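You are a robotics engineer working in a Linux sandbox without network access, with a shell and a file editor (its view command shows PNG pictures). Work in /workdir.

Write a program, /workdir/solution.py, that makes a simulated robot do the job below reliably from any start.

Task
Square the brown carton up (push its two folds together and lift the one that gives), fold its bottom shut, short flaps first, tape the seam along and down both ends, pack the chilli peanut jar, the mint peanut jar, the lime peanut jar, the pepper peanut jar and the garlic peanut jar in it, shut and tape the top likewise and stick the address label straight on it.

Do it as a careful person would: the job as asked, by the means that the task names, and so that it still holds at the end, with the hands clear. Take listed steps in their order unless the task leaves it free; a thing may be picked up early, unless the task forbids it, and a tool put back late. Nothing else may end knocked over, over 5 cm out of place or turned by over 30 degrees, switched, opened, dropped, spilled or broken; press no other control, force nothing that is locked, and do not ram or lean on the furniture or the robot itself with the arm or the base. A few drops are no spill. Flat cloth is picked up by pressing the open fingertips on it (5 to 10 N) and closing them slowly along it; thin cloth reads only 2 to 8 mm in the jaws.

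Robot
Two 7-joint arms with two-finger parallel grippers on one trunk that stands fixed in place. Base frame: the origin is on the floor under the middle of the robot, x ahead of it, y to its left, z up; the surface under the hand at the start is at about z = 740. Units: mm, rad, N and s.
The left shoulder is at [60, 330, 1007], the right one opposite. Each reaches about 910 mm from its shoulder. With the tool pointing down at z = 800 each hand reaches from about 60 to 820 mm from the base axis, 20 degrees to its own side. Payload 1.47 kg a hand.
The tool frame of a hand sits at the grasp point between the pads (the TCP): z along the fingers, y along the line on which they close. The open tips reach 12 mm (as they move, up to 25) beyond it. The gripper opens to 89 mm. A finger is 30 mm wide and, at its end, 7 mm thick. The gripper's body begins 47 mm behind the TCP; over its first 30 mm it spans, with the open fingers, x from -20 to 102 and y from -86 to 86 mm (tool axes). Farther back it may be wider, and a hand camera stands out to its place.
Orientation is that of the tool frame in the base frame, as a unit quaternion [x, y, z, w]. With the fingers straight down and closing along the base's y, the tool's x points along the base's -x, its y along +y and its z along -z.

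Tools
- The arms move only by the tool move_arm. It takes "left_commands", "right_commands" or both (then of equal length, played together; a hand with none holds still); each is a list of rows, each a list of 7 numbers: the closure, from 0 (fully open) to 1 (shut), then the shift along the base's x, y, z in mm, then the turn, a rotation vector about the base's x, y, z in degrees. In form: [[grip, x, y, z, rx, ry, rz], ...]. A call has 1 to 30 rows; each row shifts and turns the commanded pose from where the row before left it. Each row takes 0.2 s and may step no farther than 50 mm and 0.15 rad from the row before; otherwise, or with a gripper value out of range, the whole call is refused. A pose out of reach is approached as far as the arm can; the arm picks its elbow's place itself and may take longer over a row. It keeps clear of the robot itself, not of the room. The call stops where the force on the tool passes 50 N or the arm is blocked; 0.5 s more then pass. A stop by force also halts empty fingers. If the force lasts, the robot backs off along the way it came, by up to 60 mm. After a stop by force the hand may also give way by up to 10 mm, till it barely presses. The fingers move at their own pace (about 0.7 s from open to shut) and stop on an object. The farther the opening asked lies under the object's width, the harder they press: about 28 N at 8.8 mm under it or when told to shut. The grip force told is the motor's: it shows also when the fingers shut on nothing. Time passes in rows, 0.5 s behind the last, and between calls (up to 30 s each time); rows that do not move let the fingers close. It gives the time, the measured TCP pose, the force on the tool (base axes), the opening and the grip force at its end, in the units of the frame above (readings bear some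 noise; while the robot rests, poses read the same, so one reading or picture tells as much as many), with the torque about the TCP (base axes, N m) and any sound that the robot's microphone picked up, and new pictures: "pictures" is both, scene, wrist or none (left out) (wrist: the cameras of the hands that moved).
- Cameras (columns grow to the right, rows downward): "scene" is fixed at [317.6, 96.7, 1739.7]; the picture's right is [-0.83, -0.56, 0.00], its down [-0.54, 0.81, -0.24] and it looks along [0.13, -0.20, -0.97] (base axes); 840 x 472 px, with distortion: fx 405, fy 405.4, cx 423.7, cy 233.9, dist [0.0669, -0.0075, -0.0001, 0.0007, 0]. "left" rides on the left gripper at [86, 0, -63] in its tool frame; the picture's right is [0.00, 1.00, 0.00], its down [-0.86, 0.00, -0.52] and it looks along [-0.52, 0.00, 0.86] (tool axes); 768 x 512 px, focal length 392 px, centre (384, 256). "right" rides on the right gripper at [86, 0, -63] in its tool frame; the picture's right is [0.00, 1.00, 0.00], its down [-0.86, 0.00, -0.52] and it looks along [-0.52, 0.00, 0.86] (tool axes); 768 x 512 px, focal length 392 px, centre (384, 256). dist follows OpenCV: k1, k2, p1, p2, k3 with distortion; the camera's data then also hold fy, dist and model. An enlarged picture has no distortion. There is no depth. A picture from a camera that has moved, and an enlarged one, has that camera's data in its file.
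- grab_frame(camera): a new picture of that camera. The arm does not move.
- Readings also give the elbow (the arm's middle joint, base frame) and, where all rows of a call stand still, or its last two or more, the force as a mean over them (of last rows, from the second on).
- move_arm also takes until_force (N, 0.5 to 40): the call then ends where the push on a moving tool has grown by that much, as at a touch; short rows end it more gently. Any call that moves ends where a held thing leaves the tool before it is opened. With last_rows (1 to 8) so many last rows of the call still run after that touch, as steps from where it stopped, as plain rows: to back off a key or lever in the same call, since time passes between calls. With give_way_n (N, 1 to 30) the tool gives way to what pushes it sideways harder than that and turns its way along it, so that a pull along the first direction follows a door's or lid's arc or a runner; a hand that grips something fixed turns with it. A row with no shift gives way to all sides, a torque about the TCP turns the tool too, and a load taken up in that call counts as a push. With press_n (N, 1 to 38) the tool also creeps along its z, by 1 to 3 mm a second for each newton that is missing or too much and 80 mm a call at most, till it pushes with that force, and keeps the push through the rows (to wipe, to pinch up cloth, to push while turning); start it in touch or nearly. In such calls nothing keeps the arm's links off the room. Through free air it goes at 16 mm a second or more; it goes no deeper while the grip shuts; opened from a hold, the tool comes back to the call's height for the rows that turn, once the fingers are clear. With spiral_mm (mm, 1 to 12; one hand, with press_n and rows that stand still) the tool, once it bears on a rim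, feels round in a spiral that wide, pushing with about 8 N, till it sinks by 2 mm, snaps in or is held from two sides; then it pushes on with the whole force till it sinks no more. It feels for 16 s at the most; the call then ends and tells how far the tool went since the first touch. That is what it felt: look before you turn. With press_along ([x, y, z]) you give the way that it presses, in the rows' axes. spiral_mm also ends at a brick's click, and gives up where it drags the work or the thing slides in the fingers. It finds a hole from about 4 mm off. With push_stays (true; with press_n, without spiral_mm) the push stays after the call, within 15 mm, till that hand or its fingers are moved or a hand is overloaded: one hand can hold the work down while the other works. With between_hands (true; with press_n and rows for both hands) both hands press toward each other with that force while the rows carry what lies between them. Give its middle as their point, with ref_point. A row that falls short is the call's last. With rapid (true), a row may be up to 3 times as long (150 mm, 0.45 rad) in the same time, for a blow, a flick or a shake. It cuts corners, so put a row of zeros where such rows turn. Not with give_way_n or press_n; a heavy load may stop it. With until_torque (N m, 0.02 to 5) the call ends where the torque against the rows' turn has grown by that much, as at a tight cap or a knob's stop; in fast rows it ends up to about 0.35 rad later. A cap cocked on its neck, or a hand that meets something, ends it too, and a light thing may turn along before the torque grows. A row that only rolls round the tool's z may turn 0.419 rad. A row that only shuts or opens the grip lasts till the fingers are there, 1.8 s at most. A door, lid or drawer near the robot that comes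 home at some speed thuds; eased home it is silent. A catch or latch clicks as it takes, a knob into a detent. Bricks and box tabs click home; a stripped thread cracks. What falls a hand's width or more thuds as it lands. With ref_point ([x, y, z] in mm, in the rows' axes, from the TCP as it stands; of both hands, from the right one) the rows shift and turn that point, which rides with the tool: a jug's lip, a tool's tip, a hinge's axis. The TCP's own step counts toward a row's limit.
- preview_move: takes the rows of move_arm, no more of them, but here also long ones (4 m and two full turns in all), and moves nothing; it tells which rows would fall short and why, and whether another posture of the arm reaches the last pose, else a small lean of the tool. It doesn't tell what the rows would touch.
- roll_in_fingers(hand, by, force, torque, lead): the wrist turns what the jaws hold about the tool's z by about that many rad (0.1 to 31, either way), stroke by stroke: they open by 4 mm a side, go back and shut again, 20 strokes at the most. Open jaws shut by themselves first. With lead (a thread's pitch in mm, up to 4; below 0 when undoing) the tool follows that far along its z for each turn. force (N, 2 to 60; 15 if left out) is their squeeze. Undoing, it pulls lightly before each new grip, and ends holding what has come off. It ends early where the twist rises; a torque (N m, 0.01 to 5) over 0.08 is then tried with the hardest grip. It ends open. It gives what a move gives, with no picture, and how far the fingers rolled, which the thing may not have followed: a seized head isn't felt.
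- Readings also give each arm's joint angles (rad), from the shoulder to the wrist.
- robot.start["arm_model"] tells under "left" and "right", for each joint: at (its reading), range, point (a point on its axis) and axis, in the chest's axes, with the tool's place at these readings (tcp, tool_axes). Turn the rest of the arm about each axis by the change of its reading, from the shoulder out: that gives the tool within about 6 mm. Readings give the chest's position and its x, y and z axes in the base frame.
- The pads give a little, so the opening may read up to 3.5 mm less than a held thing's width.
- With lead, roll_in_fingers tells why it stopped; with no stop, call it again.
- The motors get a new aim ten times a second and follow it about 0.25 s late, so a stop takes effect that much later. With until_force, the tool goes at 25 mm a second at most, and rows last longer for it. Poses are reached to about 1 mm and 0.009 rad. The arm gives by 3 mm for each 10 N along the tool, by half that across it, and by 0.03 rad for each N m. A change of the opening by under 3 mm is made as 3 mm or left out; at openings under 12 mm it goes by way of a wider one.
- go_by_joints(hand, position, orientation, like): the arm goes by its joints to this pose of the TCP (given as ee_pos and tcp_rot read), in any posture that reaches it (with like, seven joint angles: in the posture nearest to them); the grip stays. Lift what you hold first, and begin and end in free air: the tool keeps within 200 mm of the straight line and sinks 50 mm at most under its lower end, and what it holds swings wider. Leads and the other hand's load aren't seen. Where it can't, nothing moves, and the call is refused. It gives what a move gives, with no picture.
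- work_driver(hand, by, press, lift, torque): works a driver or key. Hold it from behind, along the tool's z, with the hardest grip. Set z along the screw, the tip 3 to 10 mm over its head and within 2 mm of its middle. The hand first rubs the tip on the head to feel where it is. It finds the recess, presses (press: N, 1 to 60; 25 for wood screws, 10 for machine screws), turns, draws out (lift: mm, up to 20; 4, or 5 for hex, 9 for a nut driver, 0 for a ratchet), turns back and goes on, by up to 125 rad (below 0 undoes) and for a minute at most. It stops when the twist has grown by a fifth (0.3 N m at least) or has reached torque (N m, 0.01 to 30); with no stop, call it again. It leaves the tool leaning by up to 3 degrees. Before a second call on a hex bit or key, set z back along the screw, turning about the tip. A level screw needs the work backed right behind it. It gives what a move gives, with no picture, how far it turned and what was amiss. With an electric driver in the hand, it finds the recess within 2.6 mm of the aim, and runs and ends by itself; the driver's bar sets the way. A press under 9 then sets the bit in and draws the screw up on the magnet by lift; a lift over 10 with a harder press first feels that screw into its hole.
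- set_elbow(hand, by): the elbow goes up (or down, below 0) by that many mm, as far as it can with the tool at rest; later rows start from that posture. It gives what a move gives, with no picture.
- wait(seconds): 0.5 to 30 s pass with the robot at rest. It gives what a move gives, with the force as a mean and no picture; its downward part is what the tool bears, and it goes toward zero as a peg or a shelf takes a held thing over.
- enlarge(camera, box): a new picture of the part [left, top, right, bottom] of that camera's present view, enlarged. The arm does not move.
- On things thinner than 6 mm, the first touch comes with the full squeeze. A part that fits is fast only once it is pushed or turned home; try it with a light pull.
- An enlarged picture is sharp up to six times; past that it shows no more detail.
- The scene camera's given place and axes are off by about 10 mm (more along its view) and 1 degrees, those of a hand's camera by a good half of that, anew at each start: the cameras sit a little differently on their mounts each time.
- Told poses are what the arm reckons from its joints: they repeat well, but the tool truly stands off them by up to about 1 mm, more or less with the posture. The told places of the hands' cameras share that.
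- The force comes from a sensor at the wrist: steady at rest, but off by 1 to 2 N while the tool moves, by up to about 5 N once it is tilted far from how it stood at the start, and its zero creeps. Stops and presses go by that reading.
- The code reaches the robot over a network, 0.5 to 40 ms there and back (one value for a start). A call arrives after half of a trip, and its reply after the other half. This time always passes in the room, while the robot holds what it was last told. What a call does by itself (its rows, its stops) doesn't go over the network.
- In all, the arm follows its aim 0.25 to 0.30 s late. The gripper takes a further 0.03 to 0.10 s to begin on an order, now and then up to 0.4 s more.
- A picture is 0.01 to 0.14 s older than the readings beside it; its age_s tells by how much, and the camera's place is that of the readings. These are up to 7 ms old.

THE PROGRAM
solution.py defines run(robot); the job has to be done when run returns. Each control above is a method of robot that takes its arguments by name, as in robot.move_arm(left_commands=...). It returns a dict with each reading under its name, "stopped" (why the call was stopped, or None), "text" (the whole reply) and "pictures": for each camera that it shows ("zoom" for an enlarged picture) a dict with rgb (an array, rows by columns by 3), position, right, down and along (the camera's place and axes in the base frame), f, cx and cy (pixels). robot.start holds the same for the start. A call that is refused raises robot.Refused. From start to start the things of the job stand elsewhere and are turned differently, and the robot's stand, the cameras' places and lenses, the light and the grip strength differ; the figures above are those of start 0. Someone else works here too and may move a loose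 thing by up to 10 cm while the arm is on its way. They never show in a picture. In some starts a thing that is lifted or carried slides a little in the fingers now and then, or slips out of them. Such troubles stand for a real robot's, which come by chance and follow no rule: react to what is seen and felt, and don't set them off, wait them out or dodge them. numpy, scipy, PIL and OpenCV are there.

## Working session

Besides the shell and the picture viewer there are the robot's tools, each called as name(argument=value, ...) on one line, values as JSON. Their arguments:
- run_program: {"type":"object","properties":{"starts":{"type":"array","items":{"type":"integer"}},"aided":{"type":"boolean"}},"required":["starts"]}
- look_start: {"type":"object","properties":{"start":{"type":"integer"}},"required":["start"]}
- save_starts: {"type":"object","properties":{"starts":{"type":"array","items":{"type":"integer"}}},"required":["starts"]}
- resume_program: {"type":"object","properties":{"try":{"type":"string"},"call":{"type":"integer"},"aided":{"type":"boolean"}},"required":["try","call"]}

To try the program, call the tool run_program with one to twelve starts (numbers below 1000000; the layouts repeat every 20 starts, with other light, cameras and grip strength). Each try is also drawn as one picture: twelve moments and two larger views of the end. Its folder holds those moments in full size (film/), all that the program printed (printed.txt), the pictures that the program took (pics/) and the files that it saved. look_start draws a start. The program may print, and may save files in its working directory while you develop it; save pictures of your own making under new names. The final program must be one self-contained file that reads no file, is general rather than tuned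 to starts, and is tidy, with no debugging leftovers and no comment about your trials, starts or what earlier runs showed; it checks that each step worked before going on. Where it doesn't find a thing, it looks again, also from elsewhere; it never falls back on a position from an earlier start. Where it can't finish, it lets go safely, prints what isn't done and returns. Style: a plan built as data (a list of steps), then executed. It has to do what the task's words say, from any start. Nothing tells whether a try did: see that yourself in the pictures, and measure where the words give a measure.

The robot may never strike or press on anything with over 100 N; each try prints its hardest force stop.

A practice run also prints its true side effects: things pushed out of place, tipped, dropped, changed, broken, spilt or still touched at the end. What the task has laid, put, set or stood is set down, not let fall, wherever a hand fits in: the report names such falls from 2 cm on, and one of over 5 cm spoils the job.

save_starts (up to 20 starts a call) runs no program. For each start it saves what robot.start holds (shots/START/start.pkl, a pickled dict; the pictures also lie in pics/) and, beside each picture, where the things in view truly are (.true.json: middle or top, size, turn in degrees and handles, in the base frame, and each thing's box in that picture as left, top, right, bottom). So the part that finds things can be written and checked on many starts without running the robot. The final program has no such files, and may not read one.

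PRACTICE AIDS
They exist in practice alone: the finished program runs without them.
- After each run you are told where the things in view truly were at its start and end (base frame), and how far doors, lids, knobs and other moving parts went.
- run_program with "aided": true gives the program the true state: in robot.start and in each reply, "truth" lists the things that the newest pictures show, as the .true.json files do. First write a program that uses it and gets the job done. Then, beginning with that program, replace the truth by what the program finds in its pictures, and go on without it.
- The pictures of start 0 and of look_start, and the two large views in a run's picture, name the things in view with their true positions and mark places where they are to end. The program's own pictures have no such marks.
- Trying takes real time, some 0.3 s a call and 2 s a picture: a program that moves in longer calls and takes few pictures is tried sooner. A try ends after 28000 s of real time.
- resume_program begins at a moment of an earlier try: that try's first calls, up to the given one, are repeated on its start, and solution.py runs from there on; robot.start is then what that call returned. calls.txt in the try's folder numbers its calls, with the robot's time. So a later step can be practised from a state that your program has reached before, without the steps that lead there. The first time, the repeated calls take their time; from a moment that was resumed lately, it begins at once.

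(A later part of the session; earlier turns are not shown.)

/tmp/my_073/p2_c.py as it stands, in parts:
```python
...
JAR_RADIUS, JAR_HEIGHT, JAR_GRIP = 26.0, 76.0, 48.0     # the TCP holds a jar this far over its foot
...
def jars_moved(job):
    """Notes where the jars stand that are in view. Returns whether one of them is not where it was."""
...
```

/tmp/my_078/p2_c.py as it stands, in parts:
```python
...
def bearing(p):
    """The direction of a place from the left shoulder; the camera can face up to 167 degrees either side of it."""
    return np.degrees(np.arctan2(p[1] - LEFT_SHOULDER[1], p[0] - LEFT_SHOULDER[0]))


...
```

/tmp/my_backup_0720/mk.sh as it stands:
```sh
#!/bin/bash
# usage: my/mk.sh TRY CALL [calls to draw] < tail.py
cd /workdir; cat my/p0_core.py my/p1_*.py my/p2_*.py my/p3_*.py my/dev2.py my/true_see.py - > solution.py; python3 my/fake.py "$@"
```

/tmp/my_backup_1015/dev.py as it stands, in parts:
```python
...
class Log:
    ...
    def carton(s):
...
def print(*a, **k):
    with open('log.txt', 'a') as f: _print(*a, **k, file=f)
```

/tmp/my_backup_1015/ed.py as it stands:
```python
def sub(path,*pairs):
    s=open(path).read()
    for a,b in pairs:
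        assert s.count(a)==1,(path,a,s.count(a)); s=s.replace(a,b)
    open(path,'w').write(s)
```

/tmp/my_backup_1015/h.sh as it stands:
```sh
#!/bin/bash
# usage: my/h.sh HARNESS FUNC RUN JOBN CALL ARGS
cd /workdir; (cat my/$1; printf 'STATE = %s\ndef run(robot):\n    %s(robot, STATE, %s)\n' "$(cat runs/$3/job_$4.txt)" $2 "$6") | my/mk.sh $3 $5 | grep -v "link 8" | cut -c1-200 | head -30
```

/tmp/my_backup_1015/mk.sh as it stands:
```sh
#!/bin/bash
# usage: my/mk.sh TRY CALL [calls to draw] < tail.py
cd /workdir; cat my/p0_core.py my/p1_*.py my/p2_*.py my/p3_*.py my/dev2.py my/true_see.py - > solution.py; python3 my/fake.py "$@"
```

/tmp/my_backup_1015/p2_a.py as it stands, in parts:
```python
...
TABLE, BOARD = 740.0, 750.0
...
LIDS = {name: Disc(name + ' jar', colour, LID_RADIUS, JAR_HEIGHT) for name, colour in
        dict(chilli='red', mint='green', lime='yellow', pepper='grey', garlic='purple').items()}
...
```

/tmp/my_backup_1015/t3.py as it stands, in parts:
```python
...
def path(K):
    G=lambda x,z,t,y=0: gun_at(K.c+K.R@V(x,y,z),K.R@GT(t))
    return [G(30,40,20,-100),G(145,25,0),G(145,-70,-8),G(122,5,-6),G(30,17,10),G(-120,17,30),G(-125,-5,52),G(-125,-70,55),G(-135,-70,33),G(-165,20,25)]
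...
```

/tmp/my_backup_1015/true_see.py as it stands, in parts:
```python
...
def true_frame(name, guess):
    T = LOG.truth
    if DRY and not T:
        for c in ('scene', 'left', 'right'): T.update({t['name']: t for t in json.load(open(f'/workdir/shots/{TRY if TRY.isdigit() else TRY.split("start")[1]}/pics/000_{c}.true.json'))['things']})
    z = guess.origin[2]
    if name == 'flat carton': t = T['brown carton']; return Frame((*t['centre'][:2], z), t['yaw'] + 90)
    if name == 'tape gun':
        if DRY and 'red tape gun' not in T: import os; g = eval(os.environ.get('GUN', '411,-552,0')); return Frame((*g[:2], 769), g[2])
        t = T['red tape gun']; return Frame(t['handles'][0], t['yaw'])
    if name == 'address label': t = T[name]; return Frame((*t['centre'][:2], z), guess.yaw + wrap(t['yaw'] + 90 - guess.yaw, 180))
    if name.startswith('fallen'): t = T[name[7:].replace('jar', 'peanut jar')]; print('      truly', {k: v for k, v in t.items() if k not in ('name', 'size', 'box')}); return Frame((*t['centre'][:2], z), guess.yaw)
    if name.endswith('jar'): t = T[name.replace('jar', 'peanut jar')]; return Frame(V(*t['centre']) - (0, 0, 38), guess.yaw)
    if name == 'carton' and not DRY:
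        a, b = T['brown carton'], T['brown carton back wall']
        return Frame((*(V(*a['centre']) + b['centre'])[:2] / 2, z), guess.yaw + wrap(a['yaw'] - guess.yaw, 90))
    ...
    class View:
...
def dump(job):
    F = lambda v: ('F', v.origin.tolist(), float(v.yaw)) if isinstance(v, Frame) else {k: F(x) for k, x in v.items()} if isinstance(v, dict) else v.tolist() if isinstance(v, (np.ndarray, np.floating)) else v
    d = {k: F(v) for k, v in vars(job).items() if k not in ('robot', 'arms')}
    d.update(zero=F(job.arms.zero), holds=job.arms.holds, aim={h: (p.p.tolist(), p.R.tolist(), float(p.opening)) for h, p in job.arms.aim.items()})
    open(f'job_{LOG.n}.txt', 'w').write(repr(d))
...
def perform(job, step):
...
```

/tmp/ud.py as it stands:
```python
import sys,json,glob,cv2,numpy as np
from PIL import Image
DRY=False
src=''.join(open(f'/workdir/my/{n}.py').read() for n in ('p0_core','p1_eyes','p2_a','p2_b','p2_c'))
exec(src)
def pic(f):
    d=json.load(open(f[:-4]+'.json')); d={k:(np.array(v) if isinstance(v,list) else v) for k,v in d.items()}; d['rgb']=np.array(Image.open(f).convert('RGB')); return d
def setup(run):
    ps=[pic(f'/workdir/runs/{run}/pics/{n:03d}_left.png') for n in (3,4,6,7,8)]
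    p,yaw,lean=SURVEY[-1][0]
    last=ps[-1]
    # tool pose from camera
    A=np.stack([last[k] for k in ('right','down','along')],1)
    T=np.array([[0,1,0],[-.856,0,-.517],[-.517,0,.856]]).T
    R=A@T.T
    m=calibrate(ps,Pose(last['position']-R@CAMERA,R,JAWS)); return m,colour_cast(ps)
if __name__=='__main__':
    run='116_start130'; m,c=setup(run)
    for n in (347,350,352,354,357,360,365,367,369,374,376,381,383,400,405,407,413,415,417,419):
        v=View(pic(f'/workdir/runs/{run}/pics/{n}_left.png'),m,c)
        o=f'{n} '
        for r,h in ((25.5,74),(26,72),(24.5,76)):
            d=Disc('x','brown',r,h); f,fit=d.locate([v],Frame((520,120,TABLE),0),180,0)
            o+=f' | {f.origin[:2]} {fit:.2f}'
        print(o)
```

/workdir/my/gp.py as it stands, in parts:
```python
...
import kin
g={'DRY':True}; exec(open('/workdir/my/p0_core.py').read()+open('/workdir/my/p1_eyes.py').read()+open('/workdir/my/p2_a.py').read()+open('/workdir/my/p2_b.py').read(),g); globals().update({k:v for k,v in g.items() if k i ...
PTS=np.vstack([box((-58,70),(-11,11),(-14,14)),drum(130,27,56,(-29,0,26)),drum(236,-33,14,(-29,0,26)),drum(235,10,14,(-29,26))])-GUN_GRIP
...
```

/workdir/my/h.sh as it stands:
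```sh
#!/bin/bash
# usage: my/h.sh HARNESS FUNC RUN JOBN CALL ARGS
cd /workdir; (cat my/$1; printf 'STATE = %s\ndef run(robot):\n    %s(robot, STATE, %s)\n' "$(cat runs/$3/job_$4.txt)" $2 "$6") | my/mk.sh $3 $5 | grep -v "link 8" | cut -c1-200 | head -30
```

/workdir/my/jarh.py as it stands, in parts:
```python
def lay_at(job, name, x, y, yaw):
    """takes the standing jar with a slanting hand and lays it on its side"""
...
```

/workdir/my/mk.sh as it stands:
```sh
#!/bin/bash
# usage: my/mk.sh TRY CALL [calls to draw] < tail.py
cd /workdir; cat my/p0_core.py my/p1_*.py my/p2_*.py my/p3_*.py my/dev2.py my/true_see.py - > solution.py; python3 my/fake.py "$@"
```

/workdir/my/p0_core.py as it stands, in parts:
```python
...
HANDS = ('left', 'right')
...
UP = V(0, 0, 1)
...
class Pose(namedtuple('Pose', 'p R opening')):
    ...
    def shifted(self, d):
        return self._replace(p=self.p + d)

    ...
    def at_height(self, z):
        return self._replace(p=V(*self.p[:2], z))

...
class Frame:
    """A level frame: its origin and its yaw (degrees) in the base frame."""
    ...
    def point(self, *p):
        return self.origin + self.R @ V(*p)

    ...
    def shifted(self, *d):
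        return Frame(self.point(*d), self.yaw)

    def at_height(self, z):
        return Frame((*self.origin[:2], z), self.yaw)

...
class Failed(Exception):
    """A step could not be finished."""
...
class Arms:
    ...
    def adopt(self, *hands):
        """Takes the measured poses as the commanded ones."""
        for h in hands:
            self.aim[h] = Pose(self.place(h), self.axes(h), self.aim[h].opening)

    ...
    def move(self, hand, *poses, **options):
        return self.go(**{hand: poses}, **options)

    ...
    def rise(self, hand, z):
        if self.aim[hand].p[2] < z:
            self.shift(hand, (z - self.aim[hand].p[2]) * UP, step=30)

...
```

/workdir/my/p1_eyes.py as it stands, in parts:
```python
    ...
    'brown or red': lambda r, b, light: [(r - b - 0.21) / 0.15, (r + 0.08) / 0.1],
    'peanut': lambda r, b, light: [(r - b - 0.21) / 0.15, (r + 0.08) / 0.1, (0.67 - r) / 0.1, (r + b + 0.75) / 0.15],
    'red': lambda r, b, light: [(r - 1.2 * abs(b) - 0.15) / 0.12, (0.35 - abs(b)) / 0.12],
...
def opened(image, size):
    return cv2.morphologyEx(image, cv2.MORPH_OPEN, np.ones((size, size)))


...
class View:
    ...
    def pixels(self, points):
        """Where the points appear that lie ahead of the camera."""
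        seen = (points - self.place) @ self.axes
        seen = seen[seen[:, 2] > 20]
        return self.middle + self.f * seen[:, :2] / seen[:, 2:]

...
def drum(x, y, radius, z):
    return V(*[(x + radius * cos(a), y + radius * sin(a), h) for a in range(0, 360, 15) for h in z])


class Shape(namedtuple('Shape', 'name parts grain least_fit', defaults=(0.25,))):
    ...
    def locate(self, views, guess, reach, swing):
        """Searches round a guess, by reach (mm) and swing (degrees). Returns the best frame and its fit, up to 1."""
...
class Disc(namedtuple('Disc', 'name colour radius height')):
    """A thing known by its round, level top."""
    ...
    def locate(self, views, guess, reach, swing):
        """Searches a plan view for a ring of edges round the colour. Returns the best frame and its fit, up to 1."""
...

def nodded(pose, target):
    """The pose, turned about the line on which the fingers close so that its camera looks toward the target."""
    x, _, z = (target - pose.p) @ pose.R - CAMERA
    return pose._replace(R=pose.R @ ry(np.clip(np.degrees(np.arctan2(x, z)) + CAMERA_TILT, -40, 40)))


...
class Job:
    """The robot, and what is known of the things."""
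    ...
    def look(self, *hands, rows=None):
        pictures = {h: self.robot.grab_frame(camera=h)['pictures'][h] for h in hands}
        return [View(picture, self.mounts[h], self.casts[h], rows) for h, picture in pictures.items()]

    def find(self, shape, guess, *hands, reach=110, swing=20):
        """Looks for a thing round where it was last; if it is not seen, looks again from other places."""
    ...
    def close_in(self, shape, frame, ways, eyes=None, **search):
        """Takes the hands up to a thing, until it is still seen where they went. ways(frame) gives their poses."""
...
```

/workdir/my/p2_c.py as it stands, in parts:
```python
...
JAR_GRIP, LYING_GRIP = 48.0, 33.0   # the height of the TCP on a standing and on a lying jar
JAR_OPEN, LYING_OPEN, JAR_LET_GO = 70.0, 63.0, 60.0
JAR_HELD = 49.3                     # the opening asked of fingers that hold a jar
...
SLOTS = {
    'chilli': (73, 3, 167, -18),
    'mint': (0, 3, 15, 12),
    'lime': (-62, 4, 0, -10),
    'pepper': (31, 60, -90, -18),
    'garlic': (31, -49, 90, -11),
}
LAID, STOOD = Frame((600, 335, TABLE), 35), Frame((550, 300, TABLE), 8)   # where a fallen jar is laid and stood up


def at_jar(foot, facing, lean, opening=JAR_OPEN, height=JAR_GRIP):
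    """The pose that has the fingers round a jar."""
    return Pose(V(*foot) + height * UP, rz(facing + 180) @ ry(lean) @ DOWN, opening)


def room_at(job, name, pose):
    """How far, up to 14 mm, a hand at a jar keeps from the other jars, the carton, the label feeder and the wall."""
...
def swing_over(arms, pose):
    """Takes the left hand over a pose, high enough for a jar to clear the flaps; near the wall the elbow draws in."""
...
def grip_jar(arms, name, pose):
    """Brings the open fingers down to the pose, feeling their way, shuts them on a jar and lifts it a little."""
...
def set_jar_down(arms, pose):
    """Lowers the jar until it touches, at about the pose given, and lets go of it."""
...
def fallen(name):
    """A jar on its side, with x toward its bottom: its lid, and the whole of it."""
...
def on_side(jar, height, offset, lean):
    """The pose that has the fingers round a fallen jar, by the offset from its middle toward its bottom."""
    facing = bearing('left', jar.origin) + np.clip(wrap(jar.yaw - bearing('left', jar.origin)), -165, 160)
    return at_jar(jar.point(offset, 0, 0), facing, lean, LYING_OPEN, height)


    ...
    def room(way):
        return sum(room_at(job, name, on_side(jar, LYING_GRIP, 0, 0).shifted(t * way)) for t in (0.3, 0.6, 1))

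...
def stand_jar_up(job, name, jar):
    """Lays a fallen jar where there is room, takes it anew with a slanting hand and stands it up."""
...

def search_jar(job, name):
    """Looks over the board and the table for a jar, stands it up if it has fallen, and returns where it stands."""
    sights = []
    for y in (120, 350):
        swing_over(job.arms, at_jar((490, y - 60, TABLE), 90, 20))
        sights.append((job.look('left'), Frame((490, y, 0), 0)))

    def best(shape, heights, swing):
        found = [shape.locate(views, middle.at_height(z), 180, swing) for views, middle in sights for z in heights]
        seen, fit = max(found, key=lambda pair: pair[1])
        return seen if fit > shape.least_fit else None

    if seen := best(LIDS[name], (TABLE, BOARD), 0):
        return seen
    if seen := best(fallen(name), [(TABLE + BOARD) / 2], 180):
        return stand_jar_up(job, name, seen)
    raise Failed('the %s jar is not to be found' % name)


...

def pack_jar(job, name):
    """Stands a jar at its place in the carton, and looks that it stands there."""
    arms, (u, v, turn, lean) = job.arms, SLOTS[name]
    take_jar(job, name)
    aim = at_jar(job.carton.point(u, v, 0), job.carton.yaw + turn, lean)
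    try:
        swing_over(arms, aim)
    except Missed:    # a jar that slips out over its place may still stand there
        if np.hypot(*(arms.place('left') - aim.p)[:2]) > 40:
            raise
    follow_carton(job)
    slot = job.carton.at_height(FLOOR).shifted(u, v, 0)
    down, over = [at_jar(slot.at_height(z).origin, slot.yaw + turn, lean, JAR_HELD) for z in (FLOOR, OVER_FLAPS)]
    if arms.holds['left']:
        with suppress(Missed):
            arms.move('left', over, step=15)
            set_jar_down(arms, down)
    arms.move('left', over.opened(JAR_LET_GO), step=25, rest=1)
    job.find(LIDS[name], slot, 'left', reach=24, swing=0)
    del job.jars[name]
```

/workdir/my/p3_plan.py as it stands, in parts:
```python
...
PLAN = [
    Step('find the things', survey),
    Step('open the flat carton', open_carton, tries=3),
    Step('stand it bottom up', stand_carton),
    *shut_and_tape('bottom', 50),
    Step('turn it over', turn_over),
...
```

```bash
cd /workdir; python3 - <<'EOF'
exec(open('/workdir/my/ed.py').read())
sub('/workdir/my/p1_eyes.py',("[(r - b - 0.21) / 0.15, (r + 0.08) / 0.1, (0.67 - r) / 0.1, (r + b + 0.75) / 0.15]","[(r - b - 0.21) / 0.15, (0.45 - abs(r + b + 0.1)) / 0.12]"))
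s=open('/workdir/my/p2_c.py').read()
a=s.index("def search_jar(job, name):"); b=s.index("def pack_jar(job, name):")
new='''def approach_jar(job, name, top, foot, wish, lean):
    """Takes the hand over a standing jar, facing as wished if there is room. Returns the jar's foot and the grip."""
    facing = None

    def merit(jar, facing):
        return room_at(job, name, at_jar(jar.origin, facing, lean)) - 0.02 * abs(facing - wish)

    def above(jar):
        nonlocal facing
        facing = max(bearing('left', jar.origin) + np.arange(-165, 136, 15), key=lambda facing: merit(jar, facing))
        print('   facing', name, round(facing), round(room_at(job, name, at_jar(jar.origin, facing, lean, JAR_OPEN)), 1))  #dev
        swing_over(job.arms, at_jar(jar.origin, facing, lean))
        return dict(left=[at_jar(jar.origin + 90 * UP, facing, lean)])

    foot = job.close_in(top, foot, above, swing=0)
    return foot, at_jar(foot.origin, facing, lean)


def lay_jar_down(job, name, jar):
    """Sets a jar that stands on its lid where there is room, takes it anew with a slanting hand and lays it down."""
    arms, there = job.arms, at_jar(STOOD.origin, STOOD.yaw, 0)
    grip_jar(arms, name, approach_jar(job, name, JAR_BASE, jar, STOOD.yaw, 0)[1])
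    swing_over(arms, there)
    set_jar_down(arms, there)
    jar = job.close_in(JAR_BASE, STOOD, lambda jar: dict(left=[at_jar(jar.origin, jar.yaw, -10, height=150)]), swing=0)
    grip = at_jar(jar.point(LYING_GRIP - JAR_RADIUS, 0, 0), jar.yaw, -35, height=JAR_HEIGHT / 2 + 5)
    arms.move('left', grip.shifted(90 * UP), turn=5)
    grip_jar(arms, name, grip)
    arms.move('left', *[on_side(place, 100, 0, lean).opened(JAR_HELD) for place, lean in ((jar, -35), (LAID, 55))],
              step=15, turn=5)
    set_jar_down(arms, on_side(LAID, LYING_GRIP, 0, 55))
    arms.move('left', on_side(LAID, 170, 0, 10))
    return Frame(LAID.origin, LAID.yaw - 180)


def search_jar(job, name):
    """Looks over the board and the table for a jar, stands it up if it has fallen, and returns where it stands."""
    sights = []
    for y in (120, 350):
        swing_over(job.arms, at_jar((490, y - 60, TABLE), 90, 20))
        sights.append((job.look('left'), Frame((490, y, 0), 0)))

    def best(shape, heights, swing):
        found = [shape.locate(views, middle.at_height(z), 180, swing) for views, middle in sights for z in heights]
        seen, fit = max(found, key=lambda pair: pair[1])
        return seen if fit > shape.least_fit else None

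    if seen := best(LIDS[name], (TABLE, BOARD), 0):
        return seen
    if seen := best(JAR_BASE, (TABLE, BOARD), 0):
        return stand_jar_up(job, name, lay_jar_down(job, name, seen))
    if seen := best(fallen(name), [(TABLE + BOARD) / 2], 180):
        return stand_jar_up(job, name, seen)
    raise Failed('the %s jar is not to be found' % name)


def take_jar(job, name):
    """Takes a jar from above, with the lean that it needs in the carton."""
    _, _, turn, lean = SLOTS[name]
    for _ in range(5):
        try:
            job.jars[name], grip = approach_jar(job, name, LIDS[name], job.jars[name], job.carton.yaw + turn, lean)
        except Unseen:
            with suppress(Unseen):
                job.jars[name] = search_jar(job, name)
            continue
        if not jars_moved(job):
            return grip_jar(job.arms, name, grip)
    raise Failed('the %s jar cannot be taken' % name)


'''
s=s[:a]+new+s[b:]
s=s.replace("LAID, STOOD = Frame","JAR_BASE = Disc('upturned jar', 'peanut', JAR_RADIUS - 1.5, JAR_HEIGHT)\nLAID, STOOD = Frame")
open('/workdir/my/p2_c.py','w').write(s)
sub('/workdir/my/true_see.py',("    if name.startswith('fallen')","    if name == 'upturned jar': name = 'fallen garlic jar'\n    if name.startswith('fallen')"))
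EOF
cat >> my/jarh.py <<'EOF'
def upturn(job, name, x, y, z):
    arms = job.arms
    lay_at(job, name, *LAID.origin[:2], LAID.yaw)
    jar = job.close_in(fallen(name), LAID, lambda jar: dict(left=[on_side(jar, 130, 0, 0)]), reach=60, swing=40)
    grip_jar(arms, name, on_side(jar, LYING_GRIP, 0, 0))
    back = Frame(LAID.origin, LAID.yaw - 180)
    swing_over(arms, on_side(back, LYING_GRIP, 0, 0)); set_jar_down(arms, on_side(back, LYING_GRIP, 0, 0))
    swing_over(arms, on_side(LAID, 130, 0, 20))
    jar = job.close_in(fallen(name), back, lambda jar: dict(left=[on_side(Frame(jar.origin, jar.yaw + 180), 130, 0, 20)]), reach=60, swing=40)
    jar = Frame(jar.origin, jar.yaw + 180)
    arms.move('left', on_side(jar, 120, -5, 55), turn=5)
    grip_jar(arms, name, on_side(jar, LYING_GRIP, -5, 55))
    arms.move('left', *[at_jar(STOOD.origin, STOOD.yaw, lean, JAR_HELD, 100) for lean in (10, -35)], step=15, turn=5)
    set_jar_down(arms, at_jar(STOOD.origin, STOOD.yaw, -35, height=JAR_HEIGHT / 2 + 5))
    arms.move('left', at_jar(STOOD.origin, STOOD.yaw, -10, height=170))
    grip_jar(arms, name, approach_jar(job, name, JAR_BASE, STOOD, 0, 0)[1])
    facing = max(range(-150, 130, 15), key=lambda f: room_at(job, name, at_jar((x, y, z), f, 0)))
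    there = at_jar((x, y, z), facing, 0)
    swing_over(arms, there); set_jar_down(arms, there); arms.rise('left', 1000)
    print('UPTURNED', job.robot.n); dump(job)
def upturntest(robot, state, a):
    job = Job(robot, state=state)
    print(job.label.origin, job.label.yaw)
    for _ in range(5):
        try: upturn(job, 'garlic', *a); break
        except Missed as e: print(e)
    if DRY: stand_jar_up(job, 'garlic', lay_jar_down(job, 'garlic', Frame(a, 0)))
    with suppress(Failed): perform(job, PLAN[16])
EOF
python3 /tmp/ud2.py | tail -12; cat runs/093_start208/job_300.txt | tr ',' '\n' | grep -A5 "'label'" | tr '\n' ' '; my/h.sh jarh.py upturntest 093_start208 300 300 "(500, 130, 750)"
```

```text
417 | [619.  47.] 0.65 | [619.  47.] 0.65
419 | [621.  46.] 0.64 | [621.  46.] 0.64
55
/workdir/runs/076_start45/see_029_fallen.pkl [np.float32(0.88296926), np.float32(0.4379945)]
/workdir/runs/076_start45/see_053_fallen.pkl [np.float32(0.85296685), np.float32(0.43364304)]
/workdir/runs/076_start45/see_056_fallen.pkl [np.float32(0.40146595), np.float32(0.49749288)]
/workdir/runs/076_start45/see_143_fallen.pkl [np.float32(0.8498588), np.float32(0.4214216)]
fallen [[0.3  0.61 0.88]
 [0.29 0.39 0.5 ]]
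/workdir/runs/084_start19/see_219_chilli.pkl [np.float32(0.7569821), np.float32(0.43245062)]
lids [[0.76 0.82 0.84]
 [0.31 0.37 0.43]]
 'label': ('F'  [672.2134916960383  80.13404973062146  815.0]  -6.678746086174932)  'gun': ('F' call 9: left wall 7.0 link 3 row 5
call 10: left wall 6.0 link 3 row 0
call 12: left wall 3.0 link 3 row 11
call 13: left wall 3.0 link 3 row 0
call 14: left wall 4.0 link 3 row 0
call 25: left jump -0.76 row 14
dry ok 156 calls 254 s {'left': array([ 0.7,  0.6,  0.5,  1.1, -0.1,  1.5,  1.4]), 'right': array([-0.1, -0.3,  0. ,  2.2,  0.1,  1.1, -0.5])}
```

```bash
cd /workdir; python3 - <<'EOF'
exec(open('/workdir/my/ed.py').read())
sub('/workdir/my/p2_c.py',("        return stand_jar_up(job, name, lay_jar_down(job, name, seen))","        with suppress(Unseen):\n            return stand_jar_up(job, name, lay_jar_down(job, name, seen))"))
EOF
my/h.sh jarh.py upturntest 093_start208 300 300 "(500, 130, 750)" | tail -1
```

```text
dry ok 156 calls 254 s {'left': array([ 0.7,  0.6,  0.5,  1.1, -0.1,  1.5,  1.4]), 'right': array([-0.1, -0.3,  0. ,  2.2,  0.1,  1.1, -0.5])}
```

resume_program(try="093_start208", call=300, aided=true)

```text
start 208: the program crashed; ended at 742 s after 114 calls; force stops 0; side effects: garlic peanuts is still touched; picture: runs/128_start208/film.png
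truly, at the start (base frame, mm): brown carton middle [444.0, -131.0, 742.0], turned -84.0 degrees; chilli peanut jar middle [347.0, 170.0, 788.0], turned -102.0 degrees; brown carton inside top [399.0, -135.0, 838.0], turned -84.0 degrees; mint peanut jar middle [389.0, 76.0, 788.0], turned -93.0 degrees; lime peanut jar middle [439.0, 166.0, 788.0], turned -84.0 degrees; pepper peanut jar middle [481.0, 72.0, 788.0], turned -102.0 degrees; garlic peanut jar middle [531.0, 162.0, 788.0], turned -93.0 degrees; address label middle [673.0, 81.0, 815.0], turned -96.0 degrees; brown carton left wall middle [442.0, -111.0, 749.0], turned to 2.0 degrees (shut 90.0, open 0.0); brown carton left bottom flap middle [347.0, -120.0, 749.0], turned to 0.0 degrees (shut 90.0, open 0.0); brown carton front bottom flap middle [345.0, -141.0, 742.0], turned to 0.0 degrees (shut 90.0, open 0.0); brown carton left top flap middle [536.0, -102.0, 749.0], turned to 0.0 degrees (shut 90.0, open 0.0); brown carton front top flap middle [542.0, -122.0, 742.0], turned to 0.0 degrees (shut 90.0, open 0.0); brown carton back wall middle [462.0, -320.0, 752.0], turned to 178.0 degrees (shut 90.0, open 0.0); brown carton back bottom flap middle [364.0, -330.0, 752.0], turned to 0.0 degrees (shut 90.0, open 0.0); brown carton back top flap middle [561.0, -310.0, 752.0], turned to 0.0 degrees (shut 90.0, open 0.0)
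truly, at the end (base frame, mm): brown carton middle [347.0, -176.0, 792.0], turned 110.0 degrees; chilli peanut jar middle [465.0, -212.0, 785.0], turned -111.0 degrees; mint peanut jar middle [440.0, -140.0, 785.0], turned -141.0 degrees; lime peanut jar middle [422.0, -81.0, 785.0], turned 33.0 degrees; pepper peanut jar middle [507.0, -151.0, 785.0], turned -30.0 degrees; garlic peanut jar middle [557.0, 263.0, 805.0], turned 142.0 degrees; address label middle [673.0, 81.0, 815.0], turned -96.0 degrees; brown carton left top flap middle [476.0, -250.0, 887.0], turned to 0.0 degrees (shut 90.0, open 0.0); jar board middle [437.0, 120.0, 745.0], turned -93.0 degrees; label feeder middle [699.0, 78.0, 777.0], turned -96.0 degrees; brown carton left wall middle [476.0, -250.0, 792.0], turned to 88.0 degrees (shut 90.0, open 0.0); brown carton front top flap middle [348.0, -175.0, 891.0], turned to 1.2 degrees (shut 90.0, open 0.0); red tape gun middle [497.0, -511.0, 769.0], turned 6.0 degrees; brown carton back top flap middle [526.0, -105.0, 891.0], turned to 1.3 degrees (shut 90.0, open 0.0); brown carton left bottom flap middle [459.0, -205.0, 745.0], turned to 89.8 degrees (shut 90.0, open 0.0); brown carton right wall middle [398.0, -30.0, 792.0], turned to 88.0 degrees (shut 90.0, open 0.0)
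truly, parts that move: brown carton left wall turns from 90 (shut) to 0 (open) degrees: 2 at the start, 2 to 128.3 on the way, 88 at the end; brown carton left bottom flap turns from 90 (shut) to 0 (open) degrees: 0 at the start, 0 to 90 on the way, 89.8 at the end; brown carton front bottom flap turns from 90 (shut) to 0 (open) degrees: 0 at the start, -5.5 to 90.3 on the way, 90.1 at the end; brown carton left top flap turns from 90 (shut) to 0 (open) degrees: 0 at the start, 0 to 0.1 on the way, 0 at the end; brown carton front top flap turns from 90 (shut) to 0 (open) degrees: 0 at the start, -0.5 to 1.9 on the way, 1.2 at the end; brown carton back wall turns from 90 (shut) to 0 (open) degrees: 178 at the start, 51.7 to 178 on the way, 92 at the end; brown carton back bottom flap turns from 90 (shut) to 0 (open) degrees: 0 at the start, -5.2 to 90.3 on the way, 90.1 at the end; brown carton back top flap turns from 90 (shut) to 0 (open) degrees: 0 at the start, -0.7 to 4.1 on the way, 1.3 at the end
Traceback (most recent call last):
  File "solution.py", line 2047, in run
    upturntest(robot, STATE, (500, 130, 750))
    ~~~~~~~~~~^^^^^^^^^^^^^^^^^^^^^^^^^^^^^^^
  File "solution.py", line 2041, in upturntest
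    try: upturn(job, 'garlic', *a); break
         ~~~~~~^^^^^^^^^^^^^^^^^^^
  File "solution.py", line 2019, in upturn
    lay_at(job, name, *LAID.origin[:2], LAID.yaw)
    ~~~~~~^^^^^^^^^^^^^^^^^^^^^^^^^^^^^^^^^^^^^^^
  File "solution.py", line 1966, in lay_at
    arms.move('left', at_jar(STOOD.origin, 8, -11, JAR_HELD, 85), step=25)
    ~~~~~~~~~^^^^^^^^^^^^^^^^^^^^^^^^^^^^^^^^^^^^^^^^^^^^^^^^^^^^^^^^^^^^^
  File "solution.py", line 257, in move
    return self.go(**{hand: poses}, **options)
           ~~~~~~~^^^^^^^^^^^^^^^^^^^^^^^^^^^^
  File "solution.py", line 244, in go
    raise Failed(stopped) if stopped else OutOfReach('a pose is out of reach')
<run_path>.Failed: stopped in row 14 (left hand): the arm was blocked (forearm on something outside); the commanded pose is now the measured one
```

```bash
cd /workdir; cut -c1-210 runs/128_start208/log.txt | grep -v "see chilli\|see mint"
```

```text
[672.2  80.1 815. ] -6.678746086174932
   facing garlic 25 14
[4] see garlic jar [532. 162. 750.] 0.0 fit 0.81 moved 4 err [1. 0. 0.] 0.0 0.1s
[5] see garlic jar [532. 162. 750.] 0.0 fit 0.81 moved 0 err [1. 0. 0.] 0.0 0.0s
[8] lifted 16.6 l p[531.9 161.7 818.3] F[-0.2 -0.1 -1.1] w51.2
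   [12 move_arm] stopped in row 7 (left hand): touch
[12] touch l p[549.6 299.6 804.3] F[0.1 0.2 0.1] w51.2
[19] see garlic jar [549. 300. 740.] 8.0 fit 0.79 moved 1 err [ 1.  -0.1  0. ] 0.0 0.0s
[23] lifted 16.8 l p[549.1 300.2 801.1] F[-0.2 -0.1 -1.4] w51.2
   [29 move_arm] stopped in row 14 (left hand): touch
[29] touch l p[598.9 333.6 767.8] F[ 0.  -0.4  0.3] w51.2
      truly {'centre': [603.0, 339.0, 766.0], 'yaw': -55.0, 'tilt': 90, 'foot_top_z': [731.0, 801.0]}
[35] see fallen garlic jar [603.9 339.  740. ] 35.5 fit 0.67 moved 6 err [ 0.7 -0.5  0. ] 0.5 0.5s
[38] lifted 18.0 l p[604.3 338.7 793.2] F[ 0.1 -0.  -1. ] w51.2
   [43 move_arm] stopped in row 13 (left hand): touch
[43] touch l p[600.5 335.  772.8] F[ 0.3 -0.1  1. ] w51.2
      truly {'centre': [603.0, 338.0, 766.0], 'yaw': 125.0, 'tilt': 90, 'foot_top_z': [731.0, 801.0]}
[50] see fallen garlic jar [603.6 337.7 740. ] -142.9 fit 0.62 moved 5 err [-0.3  0.6  0. ] 2.1 0.7s
[54] lifted 18.1 l p[599.9 335.  792.9] F[ 0.1  0.3 -1.4] w52.1
   [58 move_arm] stopped in row 12 (left hand): touch
[58] touch l p[550.4 300.1 782.5] F[ 0.5 -0.2  1.1] w51.5
   facing garlic -4 14
      truly {'centre': [543.0, 300.0, 779.0], 'yaw': 124.0, 'tilt': 178, 'foot_top_z': [740.0, 818.0]}
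[66] see upturned jar [550. 298. 740.] 8.0 fit 0.77 moved 2 err [ 6.7 -3.   0. ] 0.0 0.0s
[69] lifted 17.6 l p[550.5 297.9 808.8] F[ 0.4  0.1 -1.2] w51.5
   [72 move_arm] heard: thud | stopped in row 9 (left hand): the held thing left the tool
the garlic jar has slipped out of the fingers
   facing garlic 26 14
[77] see garlic jar [621. 199. 740.] 8.0 fit 0.36 moved 123 err [ 5.6 18.4  0. ] 0.0 0.0s
[79] see garlic jar [618. 190. 740.] 8.0 fit 0.41 moved 129 err [1.4 9.9 0. ] 0.0 0.0s
[81] see garlic jar [611. 195. 740.] 8.0 fit 0.42 moved 121 err [-4.8 15.8  0. ] 0.0 0.0s
[83] see garlic jar [619. 190. 740.] 8.0 fit 0.30 moved 130 err [2.4 9.8 0. ] 0.0 0.0s
[88] see garlic jar [617. 179. 740.] 0.0 fit 0.71 moved 140 err [-1. -1.  0.] 0.0 0.1s
[88] see garlic jar [612. 177. 750.] 0.0 fit 0.71 moved 135 err [-6. -3. 10.] 0.0 0.0s
[88] see garlic jar [310. 170. 740.] 0.0 fit 0.00 moved 255 err [-308.  -10.    0.] 0.0 0.1s
[88] see garlic jar [310. 170. 750.] 0.0 fit 0.00 moved 255 err [-308.  -10.   10.] 0.0 0.1s
   facing garlic -45 11.9
[92] see garlic jar [627. 171. 750.] 0.0 fit 0.36 moved 16 err [ 9. -9. 10.] 0.0 0.0s
[94] see garlic jar [621. 175. 750.] 0.0 fit 0.75 moved 9 err [ 3. -5. 10.] 0.0 0.0s
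   facing garlic 120 9.0
[99] see garlic jar [611. 190. 750.] 0.0 fit 0.47 moved 18 err [-7. 10. 10.] 0.0 0.0s
[101] see garlic jar [615. 184. 750.] 0.0 fit 0.74 moved 11 err [-3.  4. 10.] 0.0 0.0s
   facing garlic 120 14
[106] see garlic jar [610. 189. 750.] 0.0 fit 0.39 moved 7 err [-8.  9. 10.] 0.0 0.0s
[108] see garlic jar [615. 184. 750.] 0.0 fit 0.74 moved 0 err [-3.  4. 10.] 0.0 0.0s
[109] see garlic jar [615. 184. 750.] 0.0 fit 0.74 moved 0 err [-3.  4. 10.] 0.0 0.0s
[113] lifted 17.0 l p[615.1 184.2 817.7] F[ 0.  -0.3 -0.8] w51.5
   [114 move_arm] the left forearm leant on something, up to 56 N | stopped in row 14 (left hand): the arm was blocked (forearm on something outside)
```

View /workdir/runs/128_start208/film.png

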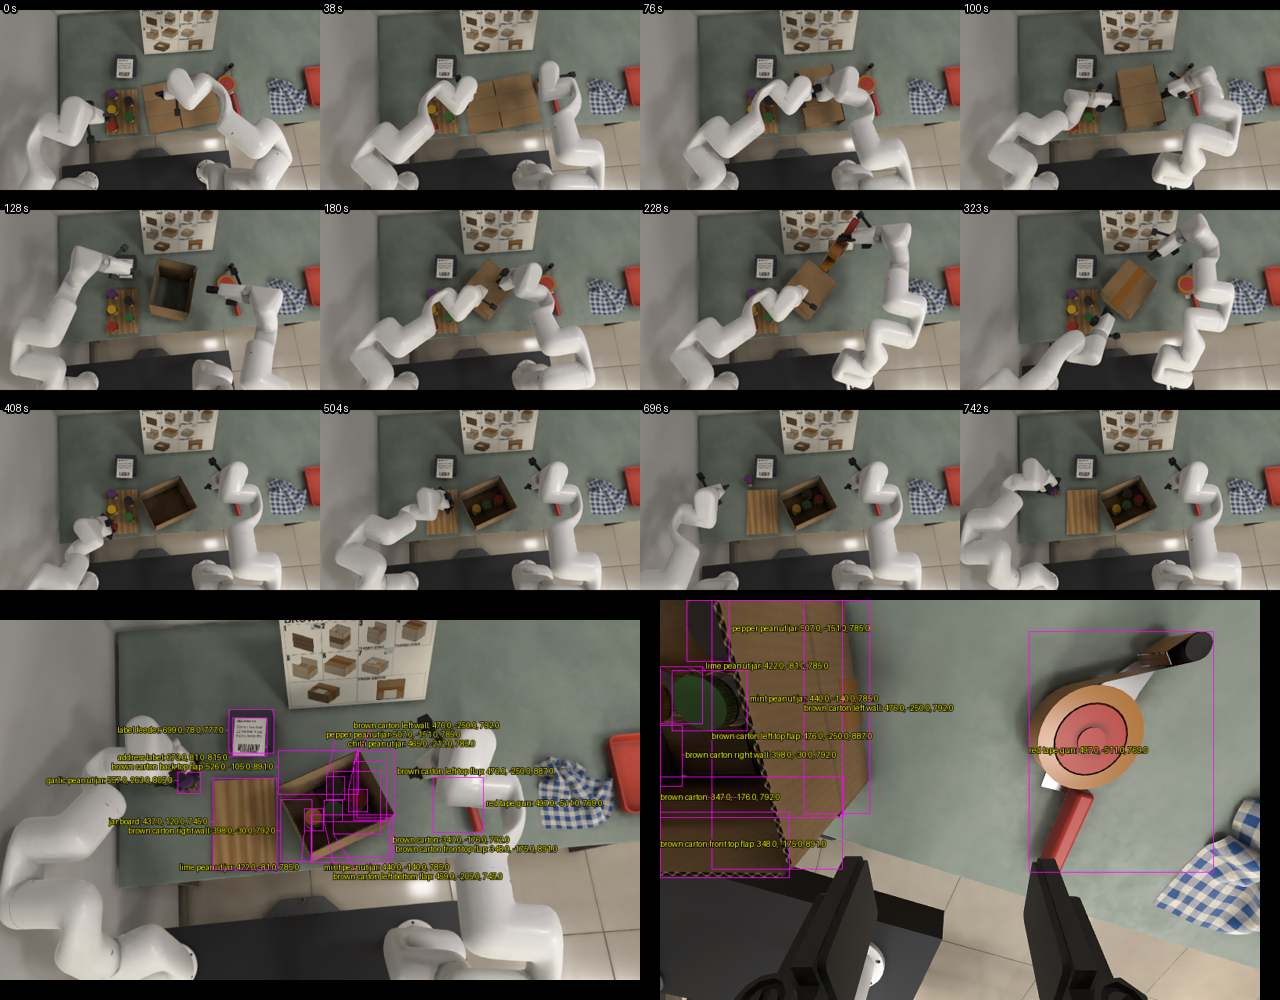

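```bash
cd /workdir; python3 - <<'EOF'
exec(open('/workdir/my/ed.py').read())
sub('/workdir/my/p2_c.py',
("def at_jar(foot,",'''class Stray(Disc):
    """The top of a jar that may stand on the board or beside it."""

    def locate(self, views, guess, reach, swing):
        return fittest(Disc.locate(self, views, guess.at_height(z), reach, swing) for z in (BOARD, TABLE))


def at_jar(foot,'''),
("foot = job.close_in(top, foot, above, swing=0)","foot = job.close_in(Stray(*top), foot, above, swing=0)"),
("Frame((490, y, 0), 0)))","Frame((490, y, (TABLE + BOARD) / 2), 0)))"),
('''    def best(shape, heights, swing):
        found = [shape.locate(views, middle.at_height(z), 180, swing) for views, middle in sights for z in heights]
        seen, fit = max(found, key=lambda pair: pair[1])
''','''    def best(shape):
        seen, fit = fittest(shape.locate(views, middle, 180, 180) for views, middle in sights)
'''),
("best(LIDS[name], (TABLE, BOARD), 0)","best(Stray(*LIDS[name]))"),
("best(JAR_BASE, (TABLE, BOARD), 0)","best(Stray(*JAR_BASE))"),
("best(fallen(name), [(TABLE + BOARD) / 2], 180)","best(fallen(name))"))
sub('/workdir/my/p1_eyes.py',("def nodded(pose, target):",'''def fittest(finds):
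    return max(finds, key=lambda find: find[1])


def nodded(pose, target):'''))
sub('/workdir/my/jarh.py',("        arms.move('left', at_jar(STOOD.origin, 8, -11, JAR_HELD, 85), step=25)","        swing_over(arms, at_jar(STOOD.origin, 8, -11))"))
EOF
cat >> my/jarh.py <<'EOF'
def goon(robot, state, k):
    job = Job(robot, state=state); arms = job.arms
    arms.adopt(*HANDS); arms.aim['left'] = arms.aim['left'].opened(JAR_OPEN)
    with suppress(Failed): perform(job, PLAN[k])
EOF
sed -n 355,368p runs/128_start208/calls.txt; cp runs/093_start208/job_300.txt runs/128_start208/job_300.txt; my/h.sh jarh.py goon 128_start208 300 61 16 | tail -3
```

```text
355 655.6 s move_arm
356 656.8 s move_arm
357 657.8 s wait
358 660.9 s move_arm
359 661.8 s move_arm
360 663.8 s move_arm
361 665.3 s move_arm
362 666.7 s move_arm
363 667.8 s go_by_joints
364 669.6 s move_arm
365 670.6 s wait
366 670.6 s grab_frame
367 675.1 s move_arm
368 676.3 s move_armTraceback (most recent call last):
  File "/workdir/my/fake.py", line 68, in <module>
    f=Fake(next(s for s in (state(sys.argv[1],int(sys.argv[2])-k) for k in range(5)) if 'left_joint angles' in s)); g['FAKE']=f; g['run'](f); pickle.dump(f.rec,open('/tmp/dry/rows.pkl','wb')); print(*[l for l in open('log.txt') if l.startswith(('FAIL',))],sep='',end=''); print('dry ok',f.n,'calls',round(f.t),'s',{h:np.round(f.q[h],2) for h in H})
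           ~~~~^^^^^^^^^^^^^^^^^^^^^^^^^^^^^^^^^^^^^^^^^^^^^^^^^^^^^^^^^^^^^^^^^^^^^^^^^^^^^^^^^^^^^^^^^^^^^^^^^^
  File "/workdir/my/fake.py", line 68, in <genexpr>
    f=Fake(next(s for s in (state(sys.argv[1],int(sys.argv[2])-k) for k in range(5)) if 'left_joint angles' in s)); g['FAKE']=f; g['run'](f); pickle.dump(f.rec,open('/tmp/dry/rows.pkl','wb')); print(*[l for l in open('log.txt') if l.startswith(('FAIL',))],sep='',end=''); print('dry ok',f.n,'calls',round(f.t),'s',{h:np.round(f.q[h],2) for h in H})
                           ^^^^^^^^^^^^^^^^^^^^^^^^^^^^^^^^^^^^^^^^^^^^^^^^^^^^^^^^^
  File "/workdir/my/fake.py", line 68, in <genexpr>
    f=Fake(next(s for s in (state(sys.argv[1],int(sys.argv[2])-k) for k in range(5)) if 'left_joint angles' in s)); g['FAKE']=f; g['run'](f); pickle.dump(f.rec,open('/tmp/dry/rows.pkl','wb')); print(*[l for l in open('log.txt') if l.startswith(('FAIL',))],sep='',end=''); print('dry ok',f.n,'calls',round(f.t),'s',{h:np.round(f.q[h],2) for h in H})
                            ~~~~~^^^^^^^^^^^^^^^^^^^^^^^^^^^^^^^^
  File "/workdir/my/fake.py", line 10, in state
    return S[call-(n-len(S))-1]
           ~^^^^^^^^^^^^^^^^^^^
IndexError: list index out of range
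```

```bash
cd /workdir; my/h.sh jarh.py goon 128_start208 300 361 16 | tail -3
```

```text
dry ok 21 calls 29 s {'left': array([ 0.7,  0.6,  0.5,  1.1, -0.1,  1.5,  1.4]), 'right': array([-0.1, -0.3,  0. ,  2.2,  0.1,  1.1, -0.5])}
```

resume_program(try="128_start208", call=361, aided=true)

```text
start 208: the program crashed; ended at 674 s after 8 calls; force stops 0; side effects: none; picture: runs/129_start208/film.png
truly, at the start (base frame, mm): brown carton middle [444.0, -131.0, 742.0], turned -84.0 degrees; chilli peanut jar middle [347.0, 170.0, 788.0], turned -102.0 degrees; brown carton inside top [399.0, -135.0, 838.0], turned -84.0 degrees; mint peanut jar middle [389.0, 76.0, 788.0], turned -93.0 degrees; lime peanut jar middle [439.0, 166.0, 788.0], turned -84.0 degrees; pepper peanut jar middle [481.0, 72.0, 788.0], turned -102.0 degrees; garlic peanut jar middle [531.0, 162.0, 788.0], turned -93.0 degrees; address label middle [673.0, 81.0, 815.0], turned -96.0 degrees; brown carton left wall middle [442.0, -111.0, 749.0], turned to 2.0 degrees (shut 90.0, open 0.0); brown carton left bottom flap middle [347.0, -120.0, 749.0], turned to 0.0 degrees (shut 90.0, open 0.0); brown carton front bottom flap middle [345.0, -141.0, 742.0], turned to 0.0 degrees (shut 90.0, open 0.0); brown carton left top flap middle [536.0, -102.0, 749.0], turned to 0.0 degrees (shut 90.0, open 0.0); brown carton front top flap middle [542.0, -122.0, 742.0], turned to 0.0 degrees (shut 90.0, open 0.0); brown carton back wall middle [462.0, -320.0, 752.0], turned to 178.0 degrees (shut 90.0, open 0.0); brown carton back bottom flap middle [364.0, -330.0, 752.0], turned to 0.0 degrees (shut 90.0, open 0.0); brown carton back top flap middle [561.0, -310.0, 752.0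], turned to 0.0 degrees (shut 90.0, open 0.0)
truly, at the end (base frame, mm): brown carton middle [347.0, -176.0, 792.0], turned 110.0 degrees; chilli peanut jar middle [465.0, -212.0, 785.0], turned -111.0 degrees; mint peanut jar middle [440.0, -140.0, 785.0], turned -141.0 degrees; lime peanut jar middle [422.0, -81.0, 785.0], turned 33.0 degrees; pepper peanut jar middle [507.0, -151.0, 785.0], turned -30.0 degrees; garlic peanut jar middle [543.0, 300.0, 778.0], turned 124.0 degrees; address label middle [673.0, 81.0, 815.0], turned -96.0 degrees; jar board middle [437.0, 120.0, 745.0], turned -93.0 degrees; brown carton left top flap middle [476.0, -250.0, 887.0], turned to 0.0 degrees (shut 90.0, open 0.0); label feeder middle [699.0, 78.0, 777.0], turned -96.0 degrees; brown carton right top flap middle [397.0, -30.0, 887.0], turned to -0.6 degrees (shut 90.0, open 0.0); brown carton right wall middle [398.0, -30.0, 792.0], turned to 88.0 degrees (shut 90.0, open 0.0); brown carton back top flap middle [526.0, -105.0, 891.0], turned to 1.3 degrees (shut 90.0, open 0.0); brown carton left wall middle [476.0, -250.0, 792.0], turned to 88.0 degrees (shut 90.0, open 0.0); brown carton front top flap middle [348.0, -175.0, 891.0], turned to 1.2 degrees (shut 90.0, open 0.0); brown carton back wall middle [527.0, -105.0, 792.0], turned to 92.0 degrees (shut 90.0, open 0.0)
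truly, parts that move: brown carton left wall turns from 90 (shut) to 0 (open) degrees: 2 at the start, 2 to 88 on the way, 88 at the end; brown carton left bottom flap turns from 90 (shut) to 0 (open) degrees: 0 at the start, 0 to 89.8 on the way, 89.8 at the end; brown carton front bottom flap turns from 90 (shut) to 0 (open) degrees: 0 at the start, 0 to 90.1 on the way, 90.1 at the end; brown carton left top flap turns from 90 (shut) to 0 (open) degrees: 0 at the start, 0 to 0 on the way, 0 at the end; brown carton front top flap turns from 90 (shut) to 0 (open) degrees: 0 at the start, 0 to 1.2 on the way, 1.2 at the end; brown carton back wall turns from 90 (shut) to 0 (open) degrees: 178 at the start, 92 to 178 on the way, 92 at the end; brown carton back bottom flap turns from 90 (shut) to 0 (open) degrees: 0 at the start, 0 to 90.1 on the way, 90.1 at the end; brown carton back top flap turns from 90 (shut) to 0 (open) degrees: 0 at the start, 0 to 1.3 on the way, 1.3 at the end
Traceback (most recent call last):
  File "solution.py", line 2061, in run
    goon(robot, STATE, 16)
    ~~~~^^^^^^^^^^^^^^^^^^
  File "solution.py", line 2058, in goon
    with suppress(Failed): perform(job, PLAN[k])
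                           ~~~~~~~^^^^^^^^^^^^^^
  File "solution.py", line 1958, in perform
    try: _perform(job, step)
         ~~~~~~~~^^^^^^^^^^^
  File "solution.py", line 1801, in perform
    return step.action(job, *step.arguments)
           ~~~~~~~~~~~^^^^^^^^^^^^^^^^^^^^^^
  File "solution.py", line 1634, in pack_jar
    take_jar(job, name)
    ~~~~~~~~^^^^^^^^^^^
  File "solution.py", line 1621, in take_jar
    job.jars[name], grip = approach_jar(job, name, LIDS[name], job.jars[name], job.carton.yaw + turn, lean)
                           ~~~~~~~~~~~~^^^^^^^^^^^^^^^^^^^^^^^^^^^^^^^^^^^^^^^^^^^^^^^^^^^^^^^^^^^^^^^^^^^^
  File "solution.py", line 1574, in approach_jar
    foot = job.close_in(Stray(*top), foot, above, swing=0)
  File "solution.py", line 612, in close_in
    aimed, frame = frame, self.find(shape, frame, *(eyes or track), **search)
                          ~~~~~~~~~^^^^^^^^^^^^^^^^^^^^^^^^^^^^^^^^^^^^^^^^^^
  File "solution.py", line 601, in find
    frame, fit = shape.locate(self.look(*hands), guess, reach, swing)
                 ~~~~~~~~~~~~^^^^^^^^^^^^^^^^^^^^^^^^^^^^^^^^^^^^^^^^
  File "solution.py", line 1424, in locate
    return fittest(Disc.locate(self, views, guess.at_height(z), reach, swing) for z in (BOARD, TABLE))
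  File "solution.py", line 564, in fittest
    return max(finds, key=lambda find: find[1])
  File "solution.py", line 1424, in <genexpr>
    return fittest(Disc.locate(self, views, guess.at_height(z), reach, swing) for z in (BOARD, TABLE))
                   ~~~~~~~~~~~^^^^^^^^^^^^^^^^^^^^^^^^^^^^^^^^^^^^^^^^^^^^^^^
  File "solution.py", line 1916, in locate
    t = _time.time(); frame, fit = _loc[type(shape)](shape, views, guess, reach, swing)
                                   ~~~~^^^^^^^^^^^^^
KeyError: <class '<run_path>.Stray'>
```

```bash
cd /workdir; cut -c1-180 runs/129_start208/log.txt | grep -v "see chilli\|see mint"
```

```text
   facing garlic 25 14
FAILED pack the garlic peanut jar | <class '<run_path>.Stray'>
[5]  l p[528.1 159.6 888. ] F[0. 0. 0.] w69.7 r p[ 475.6 -370.6 1038.4] F[ 0.  -0.   0.2] w56.0
   q [-0.08, 0.3, 0.42, 1.9, 0.01, 1.1, 0.75] [-0.14, -0.31, 0.02, 2.18, 0.07, 1.14, -0.51]
   [8] carton [347, -176, 792] yaw 110 tilt 90  Bt=1 Ft=1 Lt=0 Rt=-1 Bw=92 Lw=88 Rw=88
```

```bash
cd /workdir; sed -i 's/_loc\[type(shape)\]/_loc[Disc if isinstance(shape, Disc) else Shape]/' my/true_see.py; cat > /tmp/ud4.py <<'EOF'
import sys; sys.path.insert(0,'/tmp')
from ud import *
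import pickle
def load(f):
    d=pickle.load(open(f,'rb')); vs=[]
    for (png,ff,mid,place,axes),cast in zip(d['views'],d.get('casts',[0]*9)):
        vs.append(View(dict(rgb=cv2.imdecode(png,1),f=ff,cx=mid[0]+.5,cy=mid[1]+.5,position=place,right=axes[:,0],down=axes[:,1],along=axes[:,2]),np.zeros(6),cast))
    return d,vs
d,vs=load('/workdir/runs/128_start208/see_066_upturned.pkl'); v=vs[0]; im=v.rgb[...,::-1].copy()
for c,col in (((550,298),(0,0,255)),((543,300),(0,255,0))):
    for p in v.pixels(drum(*c,24.5,(816,))): cv2.circle(im,tuple(p.round().astype(int).tolist()),1,col,-1)
cv2.imwrite('/workdir/my/a.png',im); print(v.place)
EOF
python3 /tmp/ud4.py
```

```text
[635.35339897 296.89933158 940.78572168]
```

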